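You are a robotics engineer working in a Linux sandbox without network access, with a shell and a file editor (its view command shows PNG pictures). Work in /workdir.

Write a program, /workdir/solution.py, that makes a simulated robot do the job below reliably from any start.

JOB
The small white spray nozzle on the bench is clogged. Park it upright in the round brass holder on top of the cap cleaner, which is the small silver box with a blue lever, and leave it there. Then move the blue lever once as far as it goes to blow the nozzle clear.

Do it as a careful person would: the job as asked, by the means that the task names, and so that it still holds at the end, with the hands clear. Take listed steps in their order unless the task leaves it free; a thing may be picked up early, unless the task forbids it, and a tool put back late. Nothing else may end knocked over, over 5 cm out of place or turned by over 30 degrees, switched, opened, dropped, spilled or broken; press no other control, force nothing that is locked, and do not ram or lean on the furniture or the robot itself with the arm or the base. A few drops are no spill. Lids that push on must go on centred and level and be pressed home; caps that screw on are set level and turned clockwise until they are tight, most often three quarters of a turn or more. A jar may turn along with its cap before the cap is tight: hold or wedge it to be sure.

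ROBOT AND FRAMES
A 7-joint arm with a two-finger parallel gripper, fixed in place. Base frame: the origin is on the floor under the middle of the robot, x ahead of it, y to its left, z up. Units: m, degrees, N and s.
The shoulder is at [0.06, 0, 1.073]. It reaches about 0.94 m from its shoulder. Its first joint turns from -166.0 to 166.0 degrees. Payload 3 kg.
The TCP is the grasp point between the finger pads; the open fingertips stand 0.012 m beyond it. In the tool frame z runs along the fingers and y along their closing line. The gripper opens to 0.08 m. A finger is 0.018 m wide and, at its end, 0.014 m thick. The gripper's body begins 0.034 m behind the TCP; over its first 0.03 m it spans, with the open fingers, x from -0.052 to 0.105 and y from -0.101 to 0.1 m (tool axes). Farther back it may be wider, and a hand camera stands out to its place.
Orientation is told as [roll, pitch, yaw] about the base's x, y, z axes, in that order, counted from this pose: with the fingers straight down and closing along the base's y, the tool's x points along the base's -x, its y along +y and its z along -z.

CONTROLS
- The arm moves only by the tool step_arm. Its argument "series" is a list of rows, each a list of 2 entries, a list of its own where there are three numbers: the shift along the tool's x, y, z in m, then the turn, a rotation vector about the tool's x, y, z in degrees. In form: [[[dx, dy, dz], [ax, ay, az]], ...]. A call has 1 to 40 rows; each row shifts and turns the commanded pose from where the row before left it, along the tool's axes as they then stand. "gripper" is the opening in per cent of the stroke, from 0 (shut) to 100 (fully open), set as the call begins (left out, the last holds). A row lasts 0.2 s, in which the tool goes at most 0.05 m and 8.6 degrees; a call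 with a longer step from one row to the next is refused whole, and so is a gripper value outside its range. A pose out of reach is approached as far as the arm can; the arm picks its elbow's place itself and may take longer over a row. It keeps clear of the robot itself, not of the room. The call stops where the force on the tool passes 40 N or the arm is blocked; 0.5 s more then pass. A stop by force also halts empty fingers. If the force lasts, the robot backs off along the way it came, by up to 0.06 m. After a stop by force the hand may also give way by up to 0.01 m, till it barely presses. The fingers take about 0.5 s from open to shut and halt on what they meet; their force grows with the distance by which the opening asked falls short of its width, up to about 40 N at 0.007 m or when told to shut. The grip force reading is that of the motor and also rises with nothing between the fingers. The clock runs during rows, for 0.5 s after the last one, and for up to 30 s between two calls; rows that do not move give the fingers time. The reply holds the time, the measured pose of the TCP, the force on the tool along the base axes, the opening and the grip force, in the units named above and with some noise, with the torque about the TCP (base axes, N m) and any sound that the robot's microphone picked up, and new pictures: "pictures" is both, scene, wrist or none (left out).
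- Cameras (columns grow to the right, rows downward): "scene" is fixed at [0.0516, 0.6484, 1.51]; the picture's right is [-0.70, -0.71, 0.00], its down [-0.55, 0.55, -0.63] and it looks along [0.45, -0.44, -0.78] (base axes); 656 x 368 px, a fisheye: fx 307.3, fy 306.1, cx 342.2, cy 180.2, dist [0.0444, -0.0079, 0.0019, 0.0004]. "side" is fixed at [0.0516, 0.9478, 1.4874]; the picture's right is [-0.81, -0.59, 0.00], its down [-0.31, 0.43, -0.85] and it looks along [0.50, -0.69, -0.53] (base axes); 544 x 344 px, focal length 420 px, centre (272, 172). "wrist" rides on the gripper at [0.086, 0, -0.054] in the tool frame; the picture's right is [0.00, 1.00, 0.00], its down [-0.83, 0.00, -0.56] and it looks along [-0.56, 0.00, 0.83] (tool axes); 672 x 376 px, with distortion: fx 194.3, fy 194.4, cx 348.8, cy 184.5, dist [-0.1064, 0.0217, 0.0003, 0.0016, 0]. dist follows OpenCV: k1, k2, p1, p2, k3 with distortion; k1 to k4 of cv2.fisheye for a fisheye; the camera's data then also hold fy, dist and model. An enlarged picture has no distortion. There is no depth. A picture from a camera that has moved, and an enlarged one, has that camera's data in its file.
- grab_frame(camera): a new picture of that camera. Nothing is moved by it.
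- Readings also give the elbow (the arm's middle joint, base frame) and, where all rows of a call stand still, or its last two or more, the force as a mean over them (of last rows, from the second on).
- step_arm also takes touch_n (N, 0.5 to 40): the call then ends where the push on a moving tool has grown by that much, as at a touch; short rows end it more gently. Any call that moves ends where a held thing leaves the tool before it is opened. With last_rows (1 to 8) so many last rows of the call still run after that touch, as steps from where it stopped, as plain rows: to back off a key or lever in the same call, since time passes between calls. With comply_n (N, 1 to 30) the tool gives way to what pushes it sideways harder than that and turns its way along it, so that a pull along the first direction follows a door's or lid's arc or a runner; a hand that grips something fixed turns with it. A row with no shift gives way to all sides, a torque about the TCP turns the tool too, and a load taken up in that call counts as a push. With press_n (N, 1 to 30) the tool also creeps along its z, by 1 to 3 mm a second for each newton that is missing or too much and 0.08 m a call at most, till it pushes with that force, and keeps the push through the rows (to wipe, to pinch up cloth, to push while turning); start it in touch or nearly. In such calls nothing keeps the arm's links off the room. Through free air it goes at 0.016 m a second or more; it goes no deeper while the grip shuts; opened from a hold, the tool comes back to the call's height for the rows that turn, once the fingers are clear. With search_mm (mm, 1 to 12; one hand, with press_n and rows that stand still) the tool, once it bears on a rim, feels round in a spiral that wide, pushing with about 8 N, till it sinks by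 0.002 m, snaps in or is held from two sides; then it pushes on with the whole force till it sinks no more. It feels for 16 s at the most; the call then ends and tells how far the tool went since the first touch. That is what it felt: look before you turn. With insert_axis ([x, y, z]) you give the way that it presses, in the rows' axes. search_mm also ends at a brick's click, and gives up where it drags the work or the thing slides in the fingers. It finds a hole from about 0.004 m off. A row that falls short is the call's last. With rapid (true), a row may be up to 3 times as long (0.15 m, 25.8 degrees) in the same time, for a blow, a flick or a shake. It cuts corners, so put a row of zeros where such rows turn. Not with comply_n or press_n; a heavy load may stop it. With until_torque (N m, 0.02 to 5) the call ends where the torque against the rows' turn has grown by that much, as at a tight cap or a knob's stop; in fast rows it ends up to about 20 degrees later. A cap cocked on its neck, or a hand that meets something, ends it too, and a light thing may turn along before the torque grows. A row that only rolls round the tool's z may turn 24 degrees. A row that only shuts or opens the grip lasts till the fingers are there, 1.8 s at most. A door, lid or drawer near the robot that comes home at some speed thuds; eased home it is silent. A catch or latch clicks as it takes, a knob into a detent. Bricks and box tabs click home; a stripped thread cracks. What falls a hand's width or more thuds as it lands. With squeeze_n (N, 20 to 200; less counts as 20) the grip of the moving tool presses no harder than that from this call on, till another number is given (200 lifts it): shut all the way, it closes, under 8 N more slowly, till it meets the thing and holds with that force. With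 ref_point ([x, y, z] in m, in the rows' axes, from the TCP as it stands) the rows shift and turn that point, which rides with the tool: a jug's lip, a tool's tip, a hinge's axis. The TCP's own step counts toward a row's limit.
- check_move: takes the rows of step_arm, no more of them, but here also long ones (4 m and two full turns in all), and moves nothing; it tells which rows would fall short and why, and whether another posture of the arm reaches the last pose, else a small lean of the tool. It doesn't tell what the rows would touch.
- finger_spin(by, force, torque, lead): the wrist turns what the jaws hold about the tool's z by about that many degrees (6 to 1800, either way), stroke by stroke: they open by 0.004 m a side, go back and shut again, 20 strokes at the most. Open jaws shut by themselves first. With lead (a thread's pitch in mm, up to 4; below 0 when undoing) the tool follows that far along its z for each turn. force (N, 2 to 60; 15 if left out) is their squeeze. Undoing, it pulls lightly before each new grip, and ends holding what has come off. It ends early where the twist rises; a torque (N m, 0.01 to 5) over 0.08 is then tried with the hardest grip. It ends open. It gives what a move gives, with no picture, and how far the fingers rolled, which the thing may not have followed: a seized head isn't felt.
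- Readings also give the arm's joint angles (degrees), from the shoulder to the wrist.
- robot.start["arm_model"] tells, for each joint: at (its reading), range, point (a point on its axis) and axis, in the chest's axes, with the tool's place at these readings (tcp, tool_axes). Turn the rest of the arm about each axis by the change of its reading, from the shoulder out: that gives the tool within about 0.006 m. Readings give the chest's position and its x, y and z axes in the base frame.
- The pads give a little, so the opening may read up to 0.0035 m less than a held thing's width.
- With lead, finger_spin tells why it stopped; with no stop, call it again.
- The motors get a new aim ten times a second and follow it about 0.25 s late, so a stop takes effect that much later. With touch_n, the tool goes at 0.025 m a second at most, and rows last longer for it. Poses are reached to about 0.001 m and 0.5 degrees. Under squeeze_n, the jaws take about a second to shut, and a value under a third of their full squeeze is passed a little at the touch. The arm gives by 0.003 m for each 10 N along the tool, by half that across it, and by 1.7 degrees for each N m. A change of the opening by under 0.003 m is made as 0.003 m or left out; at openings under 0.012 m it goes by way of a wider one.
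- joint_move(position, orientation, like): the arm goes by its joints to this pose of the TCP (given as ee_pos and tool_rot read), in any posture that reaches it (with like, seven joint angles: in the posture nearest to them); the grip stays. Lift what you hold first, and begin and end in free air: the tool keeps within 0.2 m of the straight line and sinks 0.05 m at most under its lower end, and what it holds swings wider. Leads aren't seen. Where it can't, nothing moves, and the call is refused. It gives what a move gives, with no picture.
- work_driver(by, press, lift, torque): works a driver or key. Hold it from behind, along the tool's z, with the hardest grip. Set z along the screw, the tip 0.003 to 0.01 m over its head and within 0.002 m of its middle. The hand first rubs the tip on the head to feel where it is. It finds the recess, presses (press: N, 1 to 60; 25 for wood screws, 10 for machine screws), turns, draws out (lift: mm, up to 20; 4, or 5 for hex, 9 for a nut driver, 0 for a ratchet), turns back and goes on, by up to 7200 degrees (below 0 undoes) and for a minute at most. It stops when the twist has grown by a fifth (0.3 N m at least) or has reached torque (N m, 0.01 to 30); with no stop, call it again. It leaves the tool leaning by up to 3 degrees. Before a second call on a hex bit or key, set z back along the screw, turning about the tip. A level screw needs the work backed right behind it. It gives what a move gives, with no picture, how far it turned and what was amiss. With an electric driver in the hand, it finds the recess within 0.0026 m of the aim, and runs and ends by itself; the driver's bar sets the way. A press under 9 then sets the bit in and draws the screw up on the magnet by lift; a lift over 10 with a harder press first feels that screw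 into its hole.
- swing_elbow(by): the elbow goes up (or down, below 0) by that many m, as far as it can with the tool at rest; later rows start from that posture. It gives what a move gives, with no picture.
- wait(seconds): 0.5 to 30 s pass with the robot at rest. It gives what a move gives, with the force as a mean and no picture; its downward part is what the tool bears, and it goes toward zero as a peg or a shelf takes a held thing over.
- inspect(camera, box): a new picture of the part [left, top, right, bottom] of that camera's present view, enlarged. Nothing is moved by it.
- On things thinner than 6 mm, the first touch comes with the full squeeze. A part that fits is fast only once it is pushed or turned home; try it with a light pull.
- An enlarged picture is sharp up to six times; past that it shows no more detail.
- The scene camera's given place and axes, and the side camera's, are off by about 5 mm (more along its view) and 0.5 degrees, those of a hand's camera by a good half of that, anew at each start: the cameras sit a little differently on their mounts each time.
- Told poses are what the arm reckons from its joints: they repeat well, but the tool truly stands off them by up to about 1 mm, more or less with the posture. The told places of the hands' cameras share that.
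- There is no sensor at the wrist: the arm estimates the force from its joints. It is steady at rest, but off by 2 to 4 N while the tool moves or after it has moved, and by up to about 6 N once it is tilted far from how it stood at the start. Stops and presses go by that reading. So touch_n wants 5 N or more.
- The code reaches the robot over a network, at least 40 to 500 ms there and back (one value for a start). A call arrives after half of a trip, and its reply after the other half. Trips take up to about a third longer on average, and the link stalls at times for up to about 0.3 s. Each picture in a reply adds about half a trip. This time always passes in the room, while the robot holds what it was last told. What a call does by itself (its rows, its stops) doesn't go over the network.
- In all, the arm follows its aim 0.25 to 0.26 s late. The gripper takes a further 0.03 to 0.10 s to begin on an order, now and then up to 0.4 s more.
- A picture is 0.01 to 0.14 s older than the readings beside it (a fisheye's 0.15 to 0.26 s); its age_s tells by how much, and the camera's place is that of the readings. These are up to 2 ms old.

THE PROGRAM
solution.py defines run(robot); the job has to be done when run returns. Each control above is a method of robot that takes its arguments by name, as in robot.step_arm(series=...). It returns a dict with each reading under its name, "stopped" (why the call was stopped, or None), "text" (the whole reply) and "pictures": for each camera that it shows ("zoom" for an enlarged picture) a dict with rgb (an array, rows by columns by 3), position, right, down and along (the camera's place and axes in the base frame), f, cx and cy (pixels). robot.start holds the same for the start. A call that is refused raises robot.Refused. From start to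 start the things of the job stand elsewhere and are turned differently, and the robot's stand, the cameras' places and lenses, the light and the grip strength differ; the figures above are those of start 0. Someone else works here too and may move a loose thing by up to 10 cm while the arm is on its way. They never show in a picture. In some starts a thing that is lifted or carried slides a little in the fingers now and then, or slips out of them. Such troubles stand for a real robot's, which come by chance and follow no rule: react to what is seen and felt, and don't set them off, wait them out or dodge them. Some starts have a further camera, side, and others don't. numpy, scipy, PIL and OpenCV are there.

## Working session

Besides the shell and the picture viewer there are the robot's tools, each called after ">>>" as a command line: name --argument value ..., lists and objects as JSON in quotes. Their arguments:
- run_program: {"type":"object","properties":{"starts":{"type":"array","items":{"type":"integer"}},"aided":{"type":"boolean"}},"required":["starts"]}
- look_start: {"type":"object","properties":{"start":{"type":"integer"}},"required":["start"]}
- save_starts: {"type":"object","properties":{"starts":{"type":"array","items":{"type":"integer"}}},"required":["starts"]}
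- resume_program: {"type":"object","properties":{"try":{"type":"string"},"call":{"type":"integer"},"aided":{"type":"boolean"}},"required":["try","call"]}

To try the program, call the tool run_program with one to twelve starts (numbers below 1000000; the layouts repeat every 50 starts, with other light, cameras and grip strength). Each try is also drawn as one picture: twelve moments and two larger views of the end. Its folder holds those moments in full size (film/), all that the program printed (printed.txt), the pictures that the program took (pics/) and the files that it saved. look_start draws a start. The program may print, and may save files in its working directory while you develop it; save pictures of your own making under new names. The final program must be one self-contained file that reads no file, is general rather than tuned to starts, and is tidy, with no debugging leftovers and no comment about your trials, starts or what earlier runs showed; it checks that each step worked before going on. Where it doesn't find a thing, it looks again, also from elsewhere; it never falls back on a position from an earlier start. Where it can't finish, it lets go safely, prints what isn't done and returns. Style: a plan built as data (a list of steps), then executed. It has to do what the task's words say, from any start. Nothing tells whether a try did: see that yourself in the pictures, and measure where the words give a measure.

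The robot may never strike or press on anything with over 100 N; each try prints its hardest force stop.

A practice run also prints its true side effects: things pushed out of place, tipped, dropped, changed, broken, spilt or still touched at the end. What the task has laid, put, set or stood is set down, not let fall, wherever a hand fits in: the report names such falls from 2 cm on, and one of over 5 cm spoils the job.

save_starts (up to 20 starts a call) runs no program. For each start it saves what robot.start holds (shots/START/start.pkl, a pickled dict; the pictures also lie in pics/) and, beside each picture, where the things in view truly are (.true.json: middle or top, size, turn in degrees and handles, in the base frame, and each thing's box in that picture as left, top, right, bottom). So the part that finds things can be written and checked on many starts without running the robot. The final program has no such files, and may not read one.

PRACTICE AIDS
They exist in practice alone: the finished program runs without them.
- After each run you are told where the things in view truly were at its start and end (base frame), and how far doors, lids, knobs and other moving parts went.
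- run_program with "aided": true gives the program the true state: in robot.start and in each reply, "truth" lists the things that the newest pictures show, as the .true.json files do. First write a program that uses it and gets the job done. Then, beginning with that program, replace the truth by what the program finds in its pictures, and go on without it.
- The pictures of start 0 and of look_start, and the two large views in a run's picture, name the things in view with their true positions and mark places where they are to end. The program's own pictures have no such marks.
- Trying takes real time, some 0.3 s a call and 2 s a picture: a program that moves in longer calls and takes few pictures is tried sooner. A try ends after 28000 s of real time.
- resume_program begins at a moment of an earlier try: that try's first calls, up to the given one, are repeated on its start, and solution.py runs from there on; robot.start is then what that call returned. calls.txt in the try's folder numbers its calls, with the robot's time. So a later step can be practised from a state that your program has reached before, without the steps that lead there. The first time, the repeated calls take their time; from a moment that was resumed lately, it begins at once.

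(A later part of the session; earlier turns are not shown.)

View /workdir/dev/lastz.png

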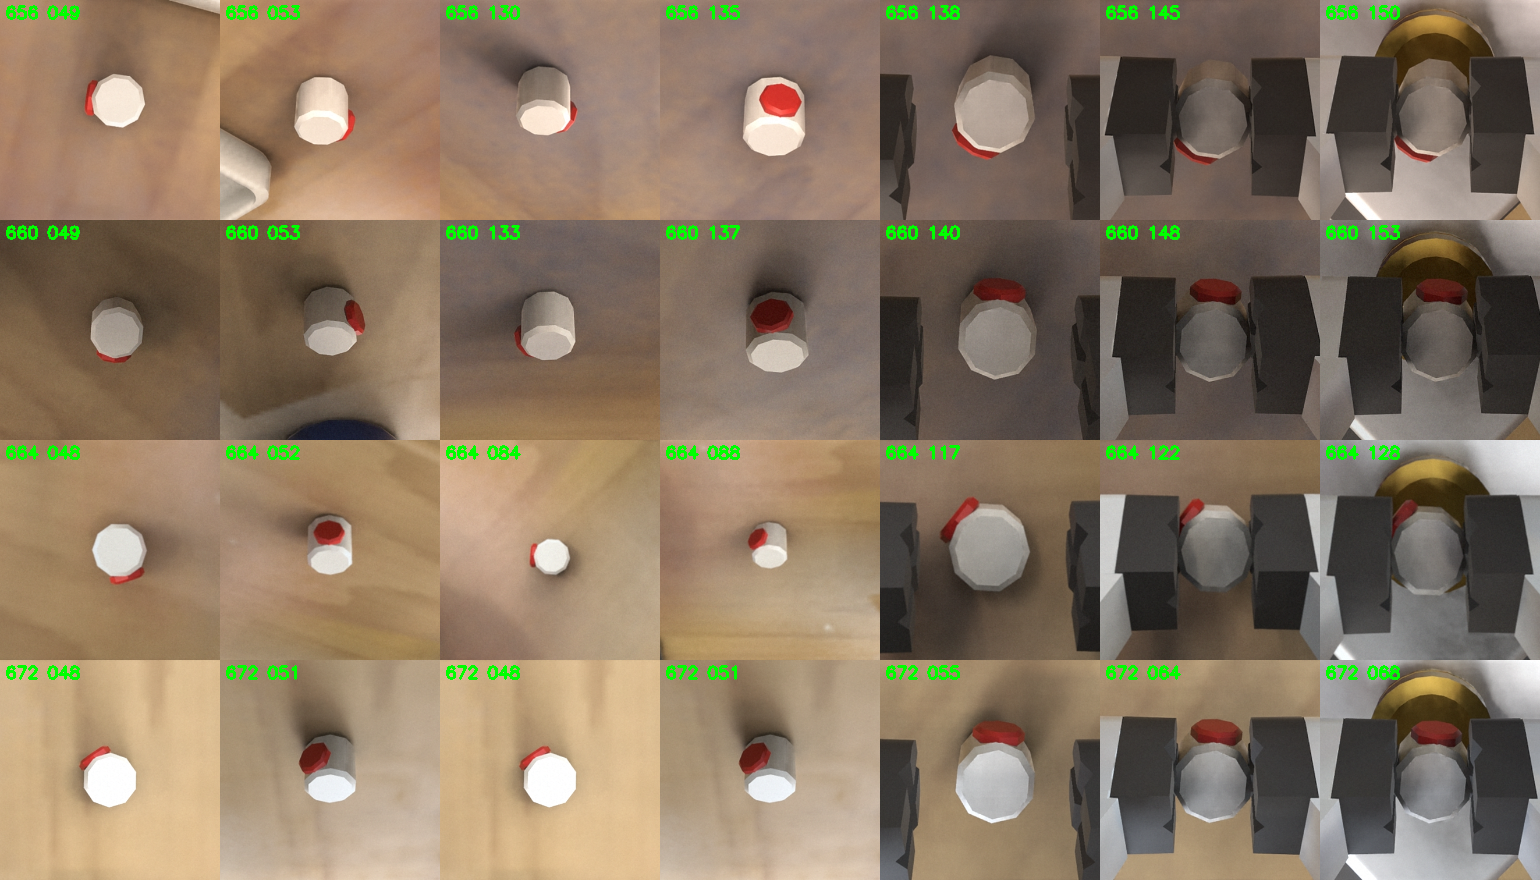

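>>> run_program --starts '[673,674,675,677,680,681,682,683,684,685,686,687]'

```text
start 673: the program ran to its end; ended at 175 s after 87 calls; force stops 0; side effects: none; picture: runs/044_start673/film.png
truly, at the start (base frame, m): clogged nozzle middle [0.356, 0.486, 0.887], turned 32.0 degrees; cap cleaner spigot top [0.403, 0.573, 0.944], turned -135.0 degrees; cap cleaner air lever middle [0.448, 0.538, 0.977], turned to -0.0 degrees (shut 0.0, open 35.0); ink bottle cap middle [0.134, 0.615, 1.021], turned -45.0 degrees; ink bottle cap middle [0.078, 0.672, 1.021], turned -45.0 degrees; ink bottle middle [0.134, 0.615, 0.947], turned -45.0 degrees; ink bottle middle [0.078, 0.672, 0.947], turned -45.0 degrees
truly, at the end (base frame, m): clogged nozzle middle [0.402, 0.573, 0.951], turned 24.0 degrees; cap cleaner spigot top [0.403, 0.573, 0.944], turned -135.0 degrees; cap cleaner air lever middle [0.448, 0.538, 0.977], turned to -0.0 degrees (shut 0.0, open 35.0); ink bottle cap middle [0.134, 0.615, 1.021], turned -45.0 degrees; ink bottle middle [0.134, 0.615, 0.947], turned -45.0 degrees; ink bottle cap middle [0.078, 0.672, 1.021], turned -45.0 degrees; ink mixer cup middle [0.262, 0.771, 0.975], slid to -0.0 (shut 0.0, open 0.005); ink bottle middle [0.078, 0.672, 0.947], turned -45.0 degrees; ink mixer switch middle [0.178, 0.729, 0.906], turned to -0.0 degrees (shut 0.0, open 50.0); clogged caps dish middle [0.517, 0.261, 0.888], turned -45.0 degrees
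truly, parts that move: cap cleaner air lever turns from 0 (shut) to 35 (open) degrees: -0 at the start, -0 to 35 on the way, -0 at the end; ink mixer cup slides from 0 (shut) to 5 (open) mm: -0 at the start, -0 to -0 on the way, -0 at the end; ink mixer switch turns from 0 (shut) to 50 (open) degrees: -0 at the start, -0 to -0 on the way, -0 at the end; compressor switch turns from 0 (shut) to 50 (open) degrees: -0 at the start, -0 to -0 on the way, -0 at the end; compressor drain valve turns from 0 (shut) to 90 (open) degrees: 0 at the start, 0 to 0 on the way, 0 at the end; black tint pump slides from 0 (shut) to 13 (open) mm: -0 at the start, -0 to -0 on the way, -0 at the end; right aerosol bench drawer slides from 0 (shut) to 360 (open) mm: 0 at the start, 0 to 0 on the way, 0 at the end
The nozzle stands in the holder and the lever has been moved once to its stop.

start 674: the program ran to its end; ended at 215 s after 91 calls; force stops 0; side effects: none; picture: runs/044_start674/film.png
truly, at the start (base frame, m): clogged nozzle middle [0.441, 0.17, 0.887], turned -84.0 degrees; cap cleaner spigot top [0.368, 0.537, 0.944], turned -135.0 degrees; cap cleaner air lever middle [0.412, 0.503, 0.977], turned to -0.0 degrees (shut 0.0, open 35.0); clogged caps dish middle [0.542, 0.165, 0.888], turned -45.0 degrees; compressor switch middle [0.747, 0.28, 1.059], turned to -0.0 degrees (shut 0.0, open 50.0)
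truly, at the end (base frame, m): clogged nozzle middle [0.367, 0.538, 0.951], turned -72.0 degrees; cap cleaner spigot top [0.368, 0.537, 0.944], turned -135.0 degrees; cap cleaner air lever middle [0.412, 0.503, 0.977], turned to -0.0 degrees (shut 0.0, open 35.0); ink bottle cap middle [0.099, 0.58, 1.021], turned -45.0 degrees; ink bottle middle [0.099, 0.58, 0.947], turned -45.0 degrees; ink bottle cap middle [0.042, 0.636, 1.021], turned -45.0 degrees; ink mixer cup middle [0.226, 0.735, 0.975], slid to -0.0 (shut 0.0, open 0.005); ink bottle middle [0.042, 0.636, 0.947], turned -45.0 degrees; ink mixer switch middle [0.142, 0.694, 0.906], turned to -0.0 degrees (shut 0.0, open 50.0)
truly, parts that move: cap cleaner air lever turns from 0 (shut) to 35 (open) degrees: -0 at the start, -0 to 35 on the way, -0 at the end; compressor switch turns from 0 (shut) to 50 (open) degrees: -0 at the start, -0 to -0 on the way, -0 at the end; compressor drain valve turns from 0 (shut) to 90 (open) degrees: 0 at the start, 0 to 0 on the way, 0 at the end; ink mixer cup slides from 0 (shut) to 5 (open) mm: -0 at the start, -0 to -0 on the way, -0 at the end; ink mixer switch turns from 0 (shut) to 50 (open) degrees: -0 at the start, -0 to -0 on the way, -0 at the end; black tint pump slides from 0 (shut) to 13 (open) mm: -0 at the start, -0 to -0 on the way, -0 at the end; right aerosol bench drawer slides from 0 (shut) to 360 (open) mm: 0 at the start, 0 to 0 on the way, 0 at the end
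The nozzle stands in the holder and the lever has been moved once to its stop.

start 675: the program ran to its end; ended at 163 s after 87 calls; force stops 0; side effects: none; picture: runs/044_start675/film.png
truly, at the start (base frame, m): clogged nozzle middle [0.169, 0.446, 0.887], turned 139.0 degrees; cap cleaner spigot top [0.332, 0.573, 0.944], turned -135.0 degrees; cap cleaner air lever middle [0.377, 0.538, 0.977], turned to -0.0 degrees (shut 0.0, open 35.0); ink bottle cap middle [0.064, 0.615, 1.021], turned -45.0 degrees; ink bottle cap middle [0.007, 0.672, 1.021], turned -45.0 degrees; ink bottle middle [0.064, 0.615, 0.947], turned -45.0 degrees; ink bottle middle [0.007, 0.672, 0.947], turned -45.0 degrees; stirring stick middle [-0.138, 0.81, 0.988], turned -45.0 degrees
truly, at the end (base frame, m): clogged nozzle middle [0.331, 0.572, 0.951], turned 142.0 degrees; cap cleaner spigot top [0.332, 0.573, 0.944], turned -135.0 degrees; cap cleaner air lever middle [0.377, 0.538, 0.977], turned to -0.0 degrees (shut 0.0, open 35.0); ink bottle cap middle [0.064, 0.615, 1.021], turned -45.0 degrees; ink bottle middle [0.064, 0.615, 0.947], turned -45.0 degrees; ink bottle cap middle [0.007, 0.672, 1.021], turned -45.0 degrees; ink mixer cup middle [0.191, 0.771, 0.975], slid to -0.0 (shut 0.0, open 0.005); ink bottle middle [0.007, 0.672, 0.947], turned -45.0 degrees; ink mixer switch middle [0.107, 0.729, 0.906], turned to -0.0 degrees (shut 0.0, open 50.0)
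truly, parts that move: cap cleaner air lever turns from 0 (shut) to 35 (open) degrees: -0 at the start, -0 to 35 on the way, -0 at the end; ink mixer switch turns from 0 (shut) to 50 (open) degrees: -0 at the start, -0 to -0 on the way, -0 at the end; ink mixer cup slides from 0 (shut) to 5 (open) mm: -0 at the start, -0 to -0 on the way, -0 at the end; compressor switch turns from 0 (shut) to 50 (open) degrees: -0 at the start, -0 to -0 on the way, -0 at the end; compressor drain valve turns from 0 (shut) to 90 (open) degrees: 0 at the start, 0 to 0 on the way, 0 at the end; black tint pump slides from 0 (shut) to 13 (open) mm: -0 at the start, -0 to -0 on the way, -0 at the end; right aerosol bench drawer slides from 0 (shut) to 360 (open) mm: 0 at the start, 0 to 0 on the way, 0 at the end
The nozzle stands in the holder and the lever has been moved once to its stop.

start 677: the program ran to its end; ended at 197 s after 101 calls; force stops 0; side effects: none; picture: runs/044_start677/film.png
truly, at the start (base frame, m): clogged nozzle middle [0.465, 0.345, 0.887], turned -41.0 degrees; cap cleaner spigot top [0.368, 0.537, 0.944], turned -135.0 degrees; cap cleaner air lever middle [0.412, 0.503, 0.977], turned to -0.0 degrees (shut 0.0, open 35.0); ink bottle cap middle [0.099, 0.58, 1.021], turned -45.0 degrees; ink bottle cap middle [0.042, 0.636, 1.021], turned -45.0 degrees; ink bottle middle [0.099, 0.58, 0.947], turned -45.0 degrees; ink bottle middle [0.042, 0.636, 0.947], turned -45.0 degrees
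truly, at the end (base frame, m): clogged nozzle middle [0.367, 0.538, 0.951], turned -111.0 degrees; cap cleaner spigot top [0.368, 0.537, 0.944], turned -135.0 degrees; cap cleaner air lever middle [0.412, 0.503, 0.977], turned to -0.0 degrees (shut 0.0, open 35.0); ink bottle cap middle [0.099, 0.58, 1.021], turned -45.0 degrees; ink bottle middle [0.099, 0.58, 0.947], turned -45.0 degrees; ink bottle cap middle [0.042, 0.636, 1.021], turned -45.0 degrees; ink mixer cup middle [0.226, 0.735, 0.975], slid to -0.0 (shut 0.0, open 0.005); ink bottle middle [0.042, 0.636, 0.947], turned -45.0 degrees; ink mixer switch middle [0.142, 0.694, 0.906], turned to -0.0 degrees (shut 0.0, open 50.0)
truly, parts that move: cap cleaner air lever turns from 0 (shut) to 35 (open) degrees: -0 at the start, -0 to 35 on the way, -0 at the end; ink mixer cup slides from 0 (shut) to 5 (open) mm: -0 at the start, -0 to -0 on the way, -0 at the end; ink mixer switch turns from 0 (shut) to 50 (open) degrees: -0 at the start, -0 to -0 on the way, -0 at the end; compressor switch turns from 0 (shut) to 50 (open) degrees: -0 at the start, -0 to -0 on the way, -0 at the end; compressor drain valve turns from 0 (shut) to 90 (open) degrees: 0 at the start, 0 to 0 on the way, 0 at the end; black tint pump slides from 0 (shut) to 13 (open) mm: -0 at the start, -0 to -0 on the way, -0 at the end; blue tint pump slides from 0 (shut) to 13 (open) mm: -0 at the start, -0 to -0 on the way, -0 at the end; right aerosol bench drawer slides from 0 (shut) to 360 (open) mm: 0 at the start, 0 to 0 on the way, 0 at the end
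The nozzle stands in the holder and the lever has been moved once to its stop.

start 680: the program ran to its end; ended at 181 s after 103 calls; force stops 0; side effects: none; picture: runs/044_start680/film.png
truly, at the start (base frame, m): clogged nozzle middle [0.4, 0.401, 0.887], turned 68.0 degrees; cap cleaner spigot top [0.438, 0.537, 0.944], turned -135.0 degrees; cap cleaner air lever middle [0.483, 0.503, 0.977], turned to -0.0 degrees (shut 0.0, open 35.0); ink bottle cap middle [0.17, 0.58, 1.021], turned -45.0 degrees; ink bottle cap middle [0.113, 0.636, 1.021], turned -45.0 degrees; ink bottle middle [0.17, 0.58, 0.947], turned -45.0 degrees; ink bottle middle [0.113, 0.636, 0.947], turned -45.0 degrees; ink mixer cup middle [0.297, 0.735, 0.975], slid to -0.0 (shut 0.0, open 0.005); ink mixer switch middle [0.213, 0.694, 0.906], turned to -0.0 degrees (shut 0.0, open 50.0)
truly, at the end (base frame, m): clogged nozzle middle [0.438, 0.537, 0.951], turned 67.0 degrees; cap cleaner spigot top [0.438, 0.537, 0.944], turned -135.0 degrees; cap cleaner air lever middle [0.483, 0.503, 0.977], turned to -0.0 degrees (shut 0.0, open 35.0); ink bottle cap middle [0.17, 0.58, 1.021], turned -45.0 degrees; ink bottle middle [0.17, 0.58, 0.947], turned -45.0 degrees; ink bottle cap middle [0.113, 0.636, 1.021], turned -45.0 degrees; clogged caps dish middle [0.439, 0.255, 0.888], turned -45.0 degrees; ink mixer cup middle [0.297, 0.735, 0.975], slid to -0.0 (shut 0.0, open 0.005); ink bottle middle [0.113, 0.636, 0.947], turned -45.0 degrees; ink mixer switch middle [0.213, 0.694, 0.906], turned to -0.0 degrees (shut 0.0, open 50.0)
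truly, parts that move: cap cleaner air lever turns from 0 (shut) to 35 (open) degrees: -0 at the start, -0 to 35 on the way, -0 at the end; ink mixer cup slides from 0 (shut) to 5 (open) mm: -0 at the start, -0 to -0 on the way, -0 at the end; ink mixer switch turns from 0 (shut) to 50 (open) degrees: -0 at the start, -0 to -0 on the way, -0 at the end; compressor switch turns from 0 (shut) to 50 (open) degrees: -0 at the start, -0 to -0 on the way, -0 at the end; compressor drain valve turns from 0 (shut) to 90 (open) degrees: 0 at the start, 0 to 0 on the way, 0 at the end; black tint pump slides from 0 (shut) to 13 (open) mm: -0 at the start, -0 to -0 on the way, -0 at the end; blue tint pump slides from 0 (shut) to 13 (open) mm: -0 at the start, -0 to -0 on the way, -0 at the end; right aerosol bench drawer slides from 0 (shut) to 360 (open) mm: 0 at the start, 0 to 0 on the way, 0 at the end
The nozzle stands in the holder and the lever has been moved once to its stop.

start 681: the program ran to its end; ended at 188 s after 90 calls; force stops 0; side effects: none; picture: runs/044_start681/film.png
truly, at the start (base frame, m): clogged nozzle middle [0.253, 0.434, 0.887], turned -19.0 degrees; cap cleaner spigot top [0.403, 0.573, 0.944], turned -135.0 degrees; cap cleaner air lever middle [0.447, 0.538, 0.977], turned to -0.0 degrees (shut 0.0, open 35.0); ink bottle cap middle [0.134, 0.615, 1.021], turned -45.0 degrees; ink bottle middle [0.134, 0.615, 0.947], turned -45.0 degrees; ink bottle cap middle [0.078, 0.672, 1.021], turned -45.0 degrees; ink bottle middle [0.078, 0.672, 0.947], turned -45.0 degrees
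truly, at the end (base frame, m): clogged nozzle middle [0.403, 0.573, 0.951], turned -18.0 degrees; cap cleaner spigot top [0.403, 0.573, 0.944], turned -135.0 degrees; cap cleaner air lever middle [0.447, 0.538, 0.977], turned to -0.0 degrees (shut 0.0, open 35.0); ink bottle cap middle [0.134, 0.615, 1.021], turned -45.0 degrees; ink bottle middle [0.134, 0.615, 0.947], turned -45.0 degrees; ink bottle cap middle [0.078, 0.672, 1.021], turned -45.0 degrees; ink mixer cup middle [0.261, 0.771, 0.975], slid to -0.0 (shut 0.0, open 0.005); ink bottle middle [0.078, 0.672, 0.947], turned -45.0 degrees; ink mixer switch middle [0.178, 0.729, 0.906], turned to -0.0 degrees (shut 0.0, open 50.0)
truly, parts that move: cap cleaner air lever turns from 0 (shut) to 35 (open) degrees: -0 at the start, -0 to 35 on the way, -0 at the end; ink mixer cup slides from 0 (shut) to 5 (open) mm: -0 at the start, -0 to -0 on the way, -0 at the end; ink mixer switch turns from 0 (shut) to 50 (open) degrees: -0 at the start, -0 to -0 on the way, -0 at the end; compressor switch turns from 0 (shut) to 50 (open) degrees: -0 at the start, -0 to -0 on the way, -0 at the end; compressor drain valve turns from 0 (shut) to 90 (open) degrees: 0 at the start, 0 to 0 on the way, 0 at the end; black tint pump slides from 0 (shut) to 13 (open) mm: -0 at the start, -0 to -0 on the way, -0 at the end; right aerosol bench drawer slides from 0 (shut) to 360 (open) mm: 0 at the start, 0 to 0 on the way, 0 at the end
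The nozzle stands in the holder and the lever has been moved once to its stop.

start 682: the program ran to its end; ended at 190 s after 87 calls; force stops 0; side effects: none; picture: runs/044_start682/film.png
truly, at the start (base frame, m): clogged nozzle middle [0.393, 0.414, 0.887], turned -84.0 degrees; cap cleaner spigot top [0.368, 0.537, 0.944], turned -135.0 degrees; cap cleaner air lever middle [0.412, 0.503, 0.977], turned to -0.0 degrees (shut 0.0, open 35.0); ink bottle cap middle [0.099, 0.58, 1.021], turned -45.0 degrees; ink bottle cap middle [0.042, 0.636, 1.021], turned -45.0 degrees; ink bottle middle [0.099, 0.58, 0.947], turned -45.0 degrees; ink bottle middle [0.042, 0.636, 0.947], turned -45.0 degrees; ink mixer cup middle [0.226, 0.735, 0.975], slid to -0.0 (shut 0.0, open 0.005); ink mixer switch middle [0.142, 0.694, 0.906], turned to -0.0 degrees (shut 0.0, open 50.0); clogged caps dish middle [0.376, 0.263, 0.888], turned -45.0 degrees
truly, at the end (base frame, m): clogged nozzle middle [0.367, 0.537, 0.951], turned 127.0 degrees; cap cleaner spigot top [0.368, 0.537, 0.944], turned -135.0 degrees; cap cleaner air lever middle [0.412, 0.503, 0.977], turned to -0.0 degrees (shut 0.0, open 35.0); ink bottle cap middle [0.099, 0.58, 1.021], turned -45.0 degrees; ink bottle middle [0.099, 0.58, 0.947], turned -45.0 degrees; ink bottle cap middle [0.042, 0.636, 1.021], turned -45.0 degrees; clogged caps dish middle [0.376, 0.263, 0.888], turned -45.0 degrees; ink mixer cup middle [0.226, 0.735, 0.975], slid to -0.0 (shut 0.0, open 0.005); ink bottle middle [0.042, 0.636, 0.947], turned -45.0 degrees; ink mixer switch middle [0.142, 0.694, 0.906], turned to -0.0 degrees (shut 0.0, open 50.0)
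truly, parts that move: cap cleaner air lever turns from 0 (shut) to 35 (open) degrees: -0 at the start, -0 to 35 on the way, -0 at the end; ink mixer cup slides from 0 (shut) to 5 (open) mm: -0 at the start, -0 to -0 on the way, -0 at the end; ink mixer switch turns from 0 (shut) to 50 (open) degrees: -0 at the start, -0 to -0 on the way, -0 at the end; compressor switch turns from 0 (shut) to 50 (open) degrees: -0 at the start, -0 to -0 on the way, -0 at the end; compressor drain valve turns from 0 (shut) to 90 (open) degrees: 0 at the start, 0 to 0 on the way, 0 at the end; black tint pump slides from 0 (shut) to 13 (open) mm: -0 at the start, -0 to -0 on the way, -0 at the end
The nozzle stands in the holder and the lever has been moved once to its stop.

start 683: the program ran to its end; ended at 169 s after 86 calls; force stops 0; side effects: none; picture: runs/044_start683/film.png
truly, at the start (base frame, m): clogged nozzle middle [0.143, 0.537, 0.887], turned 166.0 degrees; cap cleaner spigot top [0.403, 0.573, 0.944], turned -135.0 degrees; cap cleaner air lever middle [0.448, 0.538, 0.977], turned to -0.0 degrees (shut 0.0, open 35.0); clogged caps dish middle [0.413, 0.365, 0.888], turned -45.0 degrees
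truly, at the end (base frame, m): clogged nozzle middle [0.402, 0.572, 0.951], turned 133.0 degrees; cap cleaner spigot top [0.403, 0.573, 0.944], turned -135.0 degrees; cap cleaner air lever middle [0.448, 0.538, 0.977], turned to -0.0 degrees (shut 0.0, open 35.0); ink bottle cap middle [0.134, 0.615, 1.021], turned -45.0 degrees; ink bottle middle [0.134, 0.615, 0.947], turned -45.0 degrees; ink bottle cap middle [0.078, 0.672, 1.021], turned -45.0 degrees; clogged caps dish middle [0.413, 0.365, 0.888], turned -45.0 degrees; ink mixer cup middle [0.262, 0.771, 0.975], slid to -0.0 (shut 0.0, open 0.005); ink bottle middle [0.078, 0.672, 0.947], turned -45.0 degrees; ink mixer switch middle [0.178, 0.729, 0.906], turned to -0.0 degrees (shut 0.0, open 50.0)
truly, parts that move: cap cleaner air lever turns from 0 (shut) to 35 (open) degrees: -0 at the start, -0 to 35 on the way, -0 at the end; ink mixer cup slides from 0 (shut) to 5 (open) mm: -0 at the start, -0 to -0 on the way, -0 at the end; ink mixer switch turns from 0 (shut) to 50 (open) degrees: -0 at the start, -0 to -0 on the way, -0 at the end; compressor switch turns from 0 (shut) to 50 (open) degrees: -0 at the start, -0 to -0 on the way, -0 at the end; compressor drain valve turns from 0 (shut) to 90 (open) degrees: 0 at the start, 0 to 0 on the way, 0 at the end; black tint pump slides from 0 (shut) to 13 (open) mm: -0 at the start, -0 to -0 on the way, -0 at the end; blue tint pump slides from 0 (shut) to 13 (open) mm: -0 at the start, -0 to -0 on the way, -0 at the end; right aerosol bench drawer slides from 0 (shut) to 360 (open) mm: 0 at the start, 0 to 0 on the way, 0 at the end
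The nozzle stands in the holder and the lever has been moved once to its stop.

start 684: the program ran to its end; ended at 224 s after 103 calls; force stops 0; side effects: none; picture: runs/044_start684/film.png
truly, at the start (base frame, m): clogged nozzle middle [0.169, 0.506, 0.887], turned 10.0 degrees; cap cleaner spigot top [0.403, 0.573, 0.944], turned -135.0 degrees; cap cleaner air lever middle [0.448, 0.538, 0.977], turned to -0.0 degrees (shut 0.0, open 35.0); ink bottle cap middle [0.134, 0.615, 1.021], turned -45.0 degrees
truly, at the end (base frame, m): clogged nozzle middle [0.403, 0.573, 0.951], turned 3.0 degrees; cap cleaner spigot top [0.403, 0.573, 0.944], turned -135.0 degrees; cap cleaner air lever middle [0.448, 0.538, 0.977], turned to -0.0 degrees (shut 0.0, open 35.0); ink bottle cap middle [0.134, 0.615, 1.021], turned -45.0 degrees; ink bottle middle [0.134, 0.615, 0.947], turned -45.0 degrees; ink bottle cap middle [0.078, 0.672, 1.021], turned -45.0 degrees; ink mixer cup middle [0.262, 0.771, 0.975], slid to -0.0 (shut 0.0, open 0.005); ink bottle middle [0.078, 0.672, 0.947], turned -45.0 degrees; ink mixer switch middle [0.178, 0.729, 0.906], turned to -0.0 degrees (shut 0.0, open 50.0)
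truly, parts that move: cap cleaner air lever turns from 0 (shut) to 35 (open) degrees: -0 at the start, -0 to 35 on the way, -0 at the end; ink mixer cup slides from 0 (shut) to 5 (open) mm: -0 at the start, -0 to -0 on the way, -0 at the end; ink mixer switch turns from 0 (shut) to 50 (open) degrees: -0 at the start, -0 to -0 on the way, -0 at the end; compressor switch turns from 0 (shut) to 50 (open) degrees: -0 at the start, -0 to -0 on the way, -0 at the end; compressor drain valve turns from 0 (shut) to 90 (open) degrees: 0 at the start, 0 to 0 on the way, 0 at the end; black tint pump slides from 0 (shut) to 13 (open) mm: -0 at the start, -0 to -0 on the way, -0 at the end; blue tint pump slides from 0 (shut) to 13 (open) mm: -0 at the start, -0 to -0 on the way, -0 at the end; right aerosol bench drawer slides from 0 (shut) to 360 (open) mm: 0 at the start, 0 to 0 on the way, 0 at the end
The nozzle stands in the holder and the lever has been moved once to its stop.

start 685: the program ran to its end; ended at 185 s after 87 calls; force stops 0; side effects: none; picture: runs/044_start685/film.png
truly, at the start (base frame, m): clogged nozzle middle [0.383, 0.257, 0.887], turned -51.0 degrees; cap cleaner spigot top [0.59, 0.12, 0.944], turned 180.0 degrees; cap cleaner air lever middle [0.597, 0.064, 0.977], turned to -0.0 degrees (shut 0.0, open 35.0); compressor switch middle [0.676, -0.33, 1.059], turned to -0.0 degrees (shut 0.0, open 50.0); clogged caps dish middle [0.45, -0.141, 0.888], turned -90.0 degrees; compressor drain valve middle [0.633, -0.35, 0.949], turned to 0.0 degrees (shut 0.0, open 90.0)
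truly, at the end (base frame, m): clogged nozzle middle [0.59, 0.12, 0.951], turned 144.0 degrees; cap cleaner spigot top [0.59, 0.12, 0.944], turned 180.0 degrees; cap cleaner air lever middle [0.597, 0.064, 0.977], turned to -0.0 degrees (shut 0.0, open 35.0); ink bottle cap middle [0.43, 0.34, 1.021], turned -90.0 degrees; ink bottle middle [0.43, 0.34, 0.947], turned -90.0 degrees; ink bottle cap middle [0.43, 0.42, 1.021], turned -90.0 degrees; ink mixer cup middle [0.63, 0.36, 0.975], slid to -0.0 (shut 0.0, open 0.005); ink bottle middle [0.43, 0.42, 0.947], turned -90.0 degrees; clogged caps dish middle [0.45, -0.141, 0.888], turned -90.0 degrees; ink mixer switch middle [0.542, 0.39, 0.906], turned to -0.0 degrees (shut 0.0, open 50.0)
truly, parts that move: cap cleaner air lever turns from 0 (shut) to 35 (open) degrees: -0 at the start, -0 to 35 on the way, -0 at the end; compressor switch turns from 0 (shut) to 50 (open) degrees: -0 at the start, -0 to -0 on the way, -0 at the end; compressor drain valve turns from 0 (shut) to 90 (open) degrees: 0 at the start, 0 to 0 on the way, 0 at the end; ink mixer switch turns from 0 (shut) to 50 (open) degrees: -0 at the start, -0 to -0 on the way, -0 at the end; ink mixer cup slides from 0 (shut) to 5 (open) mm: -0 at the start, -0 to -0 on the way, -0 at the end; black tint pump slides from 0 (shut) to 13 (open) mm: -0 at the start, -0 to -0 on the way, -0 at the end; yellow tint pump slides from 0 (shut) to 13 (open) mm: -0 at the start, -0 to -0 on the way, -0 at the end; right aerosol bench drawer slides from 0 (shut) to 360 (open) mm: 0 at the start, 0 to 0 on the way, 0 at the end
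The nozzle stands in the holder and the lever has been moved once to its stop.

start 686: the program ran to its end; ended at 354 s after 159 calls; force stops 0; side effects: none; picture: runs/044_start686/film.png
truly, at the start (base frame, m): clogged nozzle middle [0.181, 0.597, 0.887], turned -28.0 degrees; cap cleaner spigot top [0.332, 0.573, 0.944], turned -135.0 degrees; cap cleaner air lever middle [0.377, 0.538, 0.977], turned to -0.0 degrees (shut 0.0, open 35.0); clogged caps dish middle [0.335, 0.372, 0.888], turned -45.0 degrees; compressor switch middle [0.712, 0.316, 1.059], turned to -0.0 degrees (shut 0.0, open 50.0)
truly, at the end (base frame, m): clogged nozzle middle [0.332, 0.572, 0.951], turned 26.0 degrees; cap cleaner spigot top [0.332, 0.573, 0.944], turned -135.0 degrees; cap cleaner air lever middle [0.377, 0.538, 0.977], turned to -0.0 degrees (shut 0.0, open 35.0); ink bottle cap middle [0.064, 0.615, 1.021], turned -45.0 degrees; ink bottle middle [0.064, 0.615, 0.947], turned -45.0 degrees; clogged caps dish middle [0.335, 0.372, 0.888], turned -45.0 degrees; ink bottle cap middle [0.007, 0.672, 1.021], turned -45.0 degrees; ink mixer cup middle [0.191, 0.771, 0.975], slid to -0.0 (shut 0.0, open 0.005); ink bottle middle [0.007, 0.672, 0.947], turned -45.0 degrees; ink mixer switch middle [0.107, 0.729, 0.906], turned to -0.0 degrees (shut 0.0, open 50.0)
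truly, parts that move: cap cleaner air lever turns from 0 (shut) to 35 (open) degrees: -0 at the start, -0 to 35 on the way, -0 at the end; compressor switch turns from 0 (shut) to 50 (open) degrees: -0 at the start, -0 to -0 on the way, -0 at the end; compressor drain valve turns from 0 (shut) to 90 (open) degrees: 0 at the start, 0 to 0 on the way, 0 at the end; ink mixer cup slides from 0 (shut) to 5 (open) mm: -0 at the start, -0 to -0 on the way, -0 at the end; ink mixer switch turns from 0 (shut) to 50 (open) degrees: -0 at the start, -0 to -0 on the way, -0 at the end; black tint pump slides from 0 (shut) to 13 (open) mm: -0 at the start, -0 to -0 on the way, -0 at the end; right aerosol bench drawer slides from 0 (shut) to 360 (open) mm: 0 at the start, 0 to 0 on the way, 0 at the end
Could not pick up the nozzle: the nozzle is no longer where it was.
The nozzle stands in the holder and the lever has been moved once to its stop.

start 687: the program ran to its end; ended at 251 s after 109 calls; force stops 0; side effects: none; picture: runs/044_start687/film.png
truly, at the start (base frame, m): clogged nozzle middle [0.21, 0.582, 0.887], turned -169.0 degrees; cap cleaner spigot top [0.297, 0.537, 0.944], turned -135.0 degrees; cap cleaner air lever middle [0.341, 0.503, 0.977], turned to -0.0 degrees (shut 0.0, open 35.0); compressor switch middle [0.676, 0.28, 1.059], turned to -0.0 degrees (shut 0.0, open 50.0); compressor drain valve middle [0.66, 0.236, 0.949], turned to 0.0 degrees (shut 0.0, open 90.0); clogged caps dish middle [0.404, 0.233, 0.888], turned -45.0 degrees
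truly, at the end (base frame, m): clogged nozzle middle [0.296, 0.537, 0.951], turned -132.0 degrees; cap cleaner spigot top [0.297, 0.537, 0.944], turned -135.0 degrees; cap cleaner air lever middle [0.341, 0.503, 0.977], turned to -0.0 degrees (shut 0.0, open 35.0); ink bottle cap middle [0.028, 0.58, 1.021], turned -45.0 degrees; ink bottle middle [0.028, 0.58, 0.947], turned -45.0 degrees; ink bottle cap middle [-0.028, 0.636, 1.021], turned -45.0 degrees; ink mixer cup middle [0.156, 0.735, 0.975], slid to -0.0 (shut 0.0, open 0.005); ink bottle middle [-0.028, 0.636, 0.947], turned -45.0 degrees; ink mixer switch middle [0.072, 0.694, 0.906], turned to -0.0 degrees (shut 0.0, open 50.0); clogged caps dish middle [0.404, 0.233, 0.888], turned -45.0 degrees
truly, parts that move: cap cleaner air lever turns from 0 (shut) to 35 (open) degrees: -0 at the start, -0 to 35 on the way, -0 at the end; compressor switch turns from 0 (shut) to 50 (open) degrees: -0 at the start, -0 to -0 on the way, -0 at the end; compressor drain valve turns from 0 (shut) to 90 (open) degrees: 0 at the start, 0 to 0 on the way, 0 at the end; ink mixer cup slides from 0 (shut) to 5 (open) mm: -0 at the start, -0 to -0 on the way, -0 at the end; ink mixer switch turns from 0 (shut) to 50 (open) degrees: -0 at the start, -0 to -0 on the way, -0 at the end; right aerosol bench drawer slides from 0 (shut) to 360 (open) mm: 0 at the start, 0 to 0 on the way, 0 at the end
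The nozzle stands in the holder and the lever has been moved once to its stop.
```

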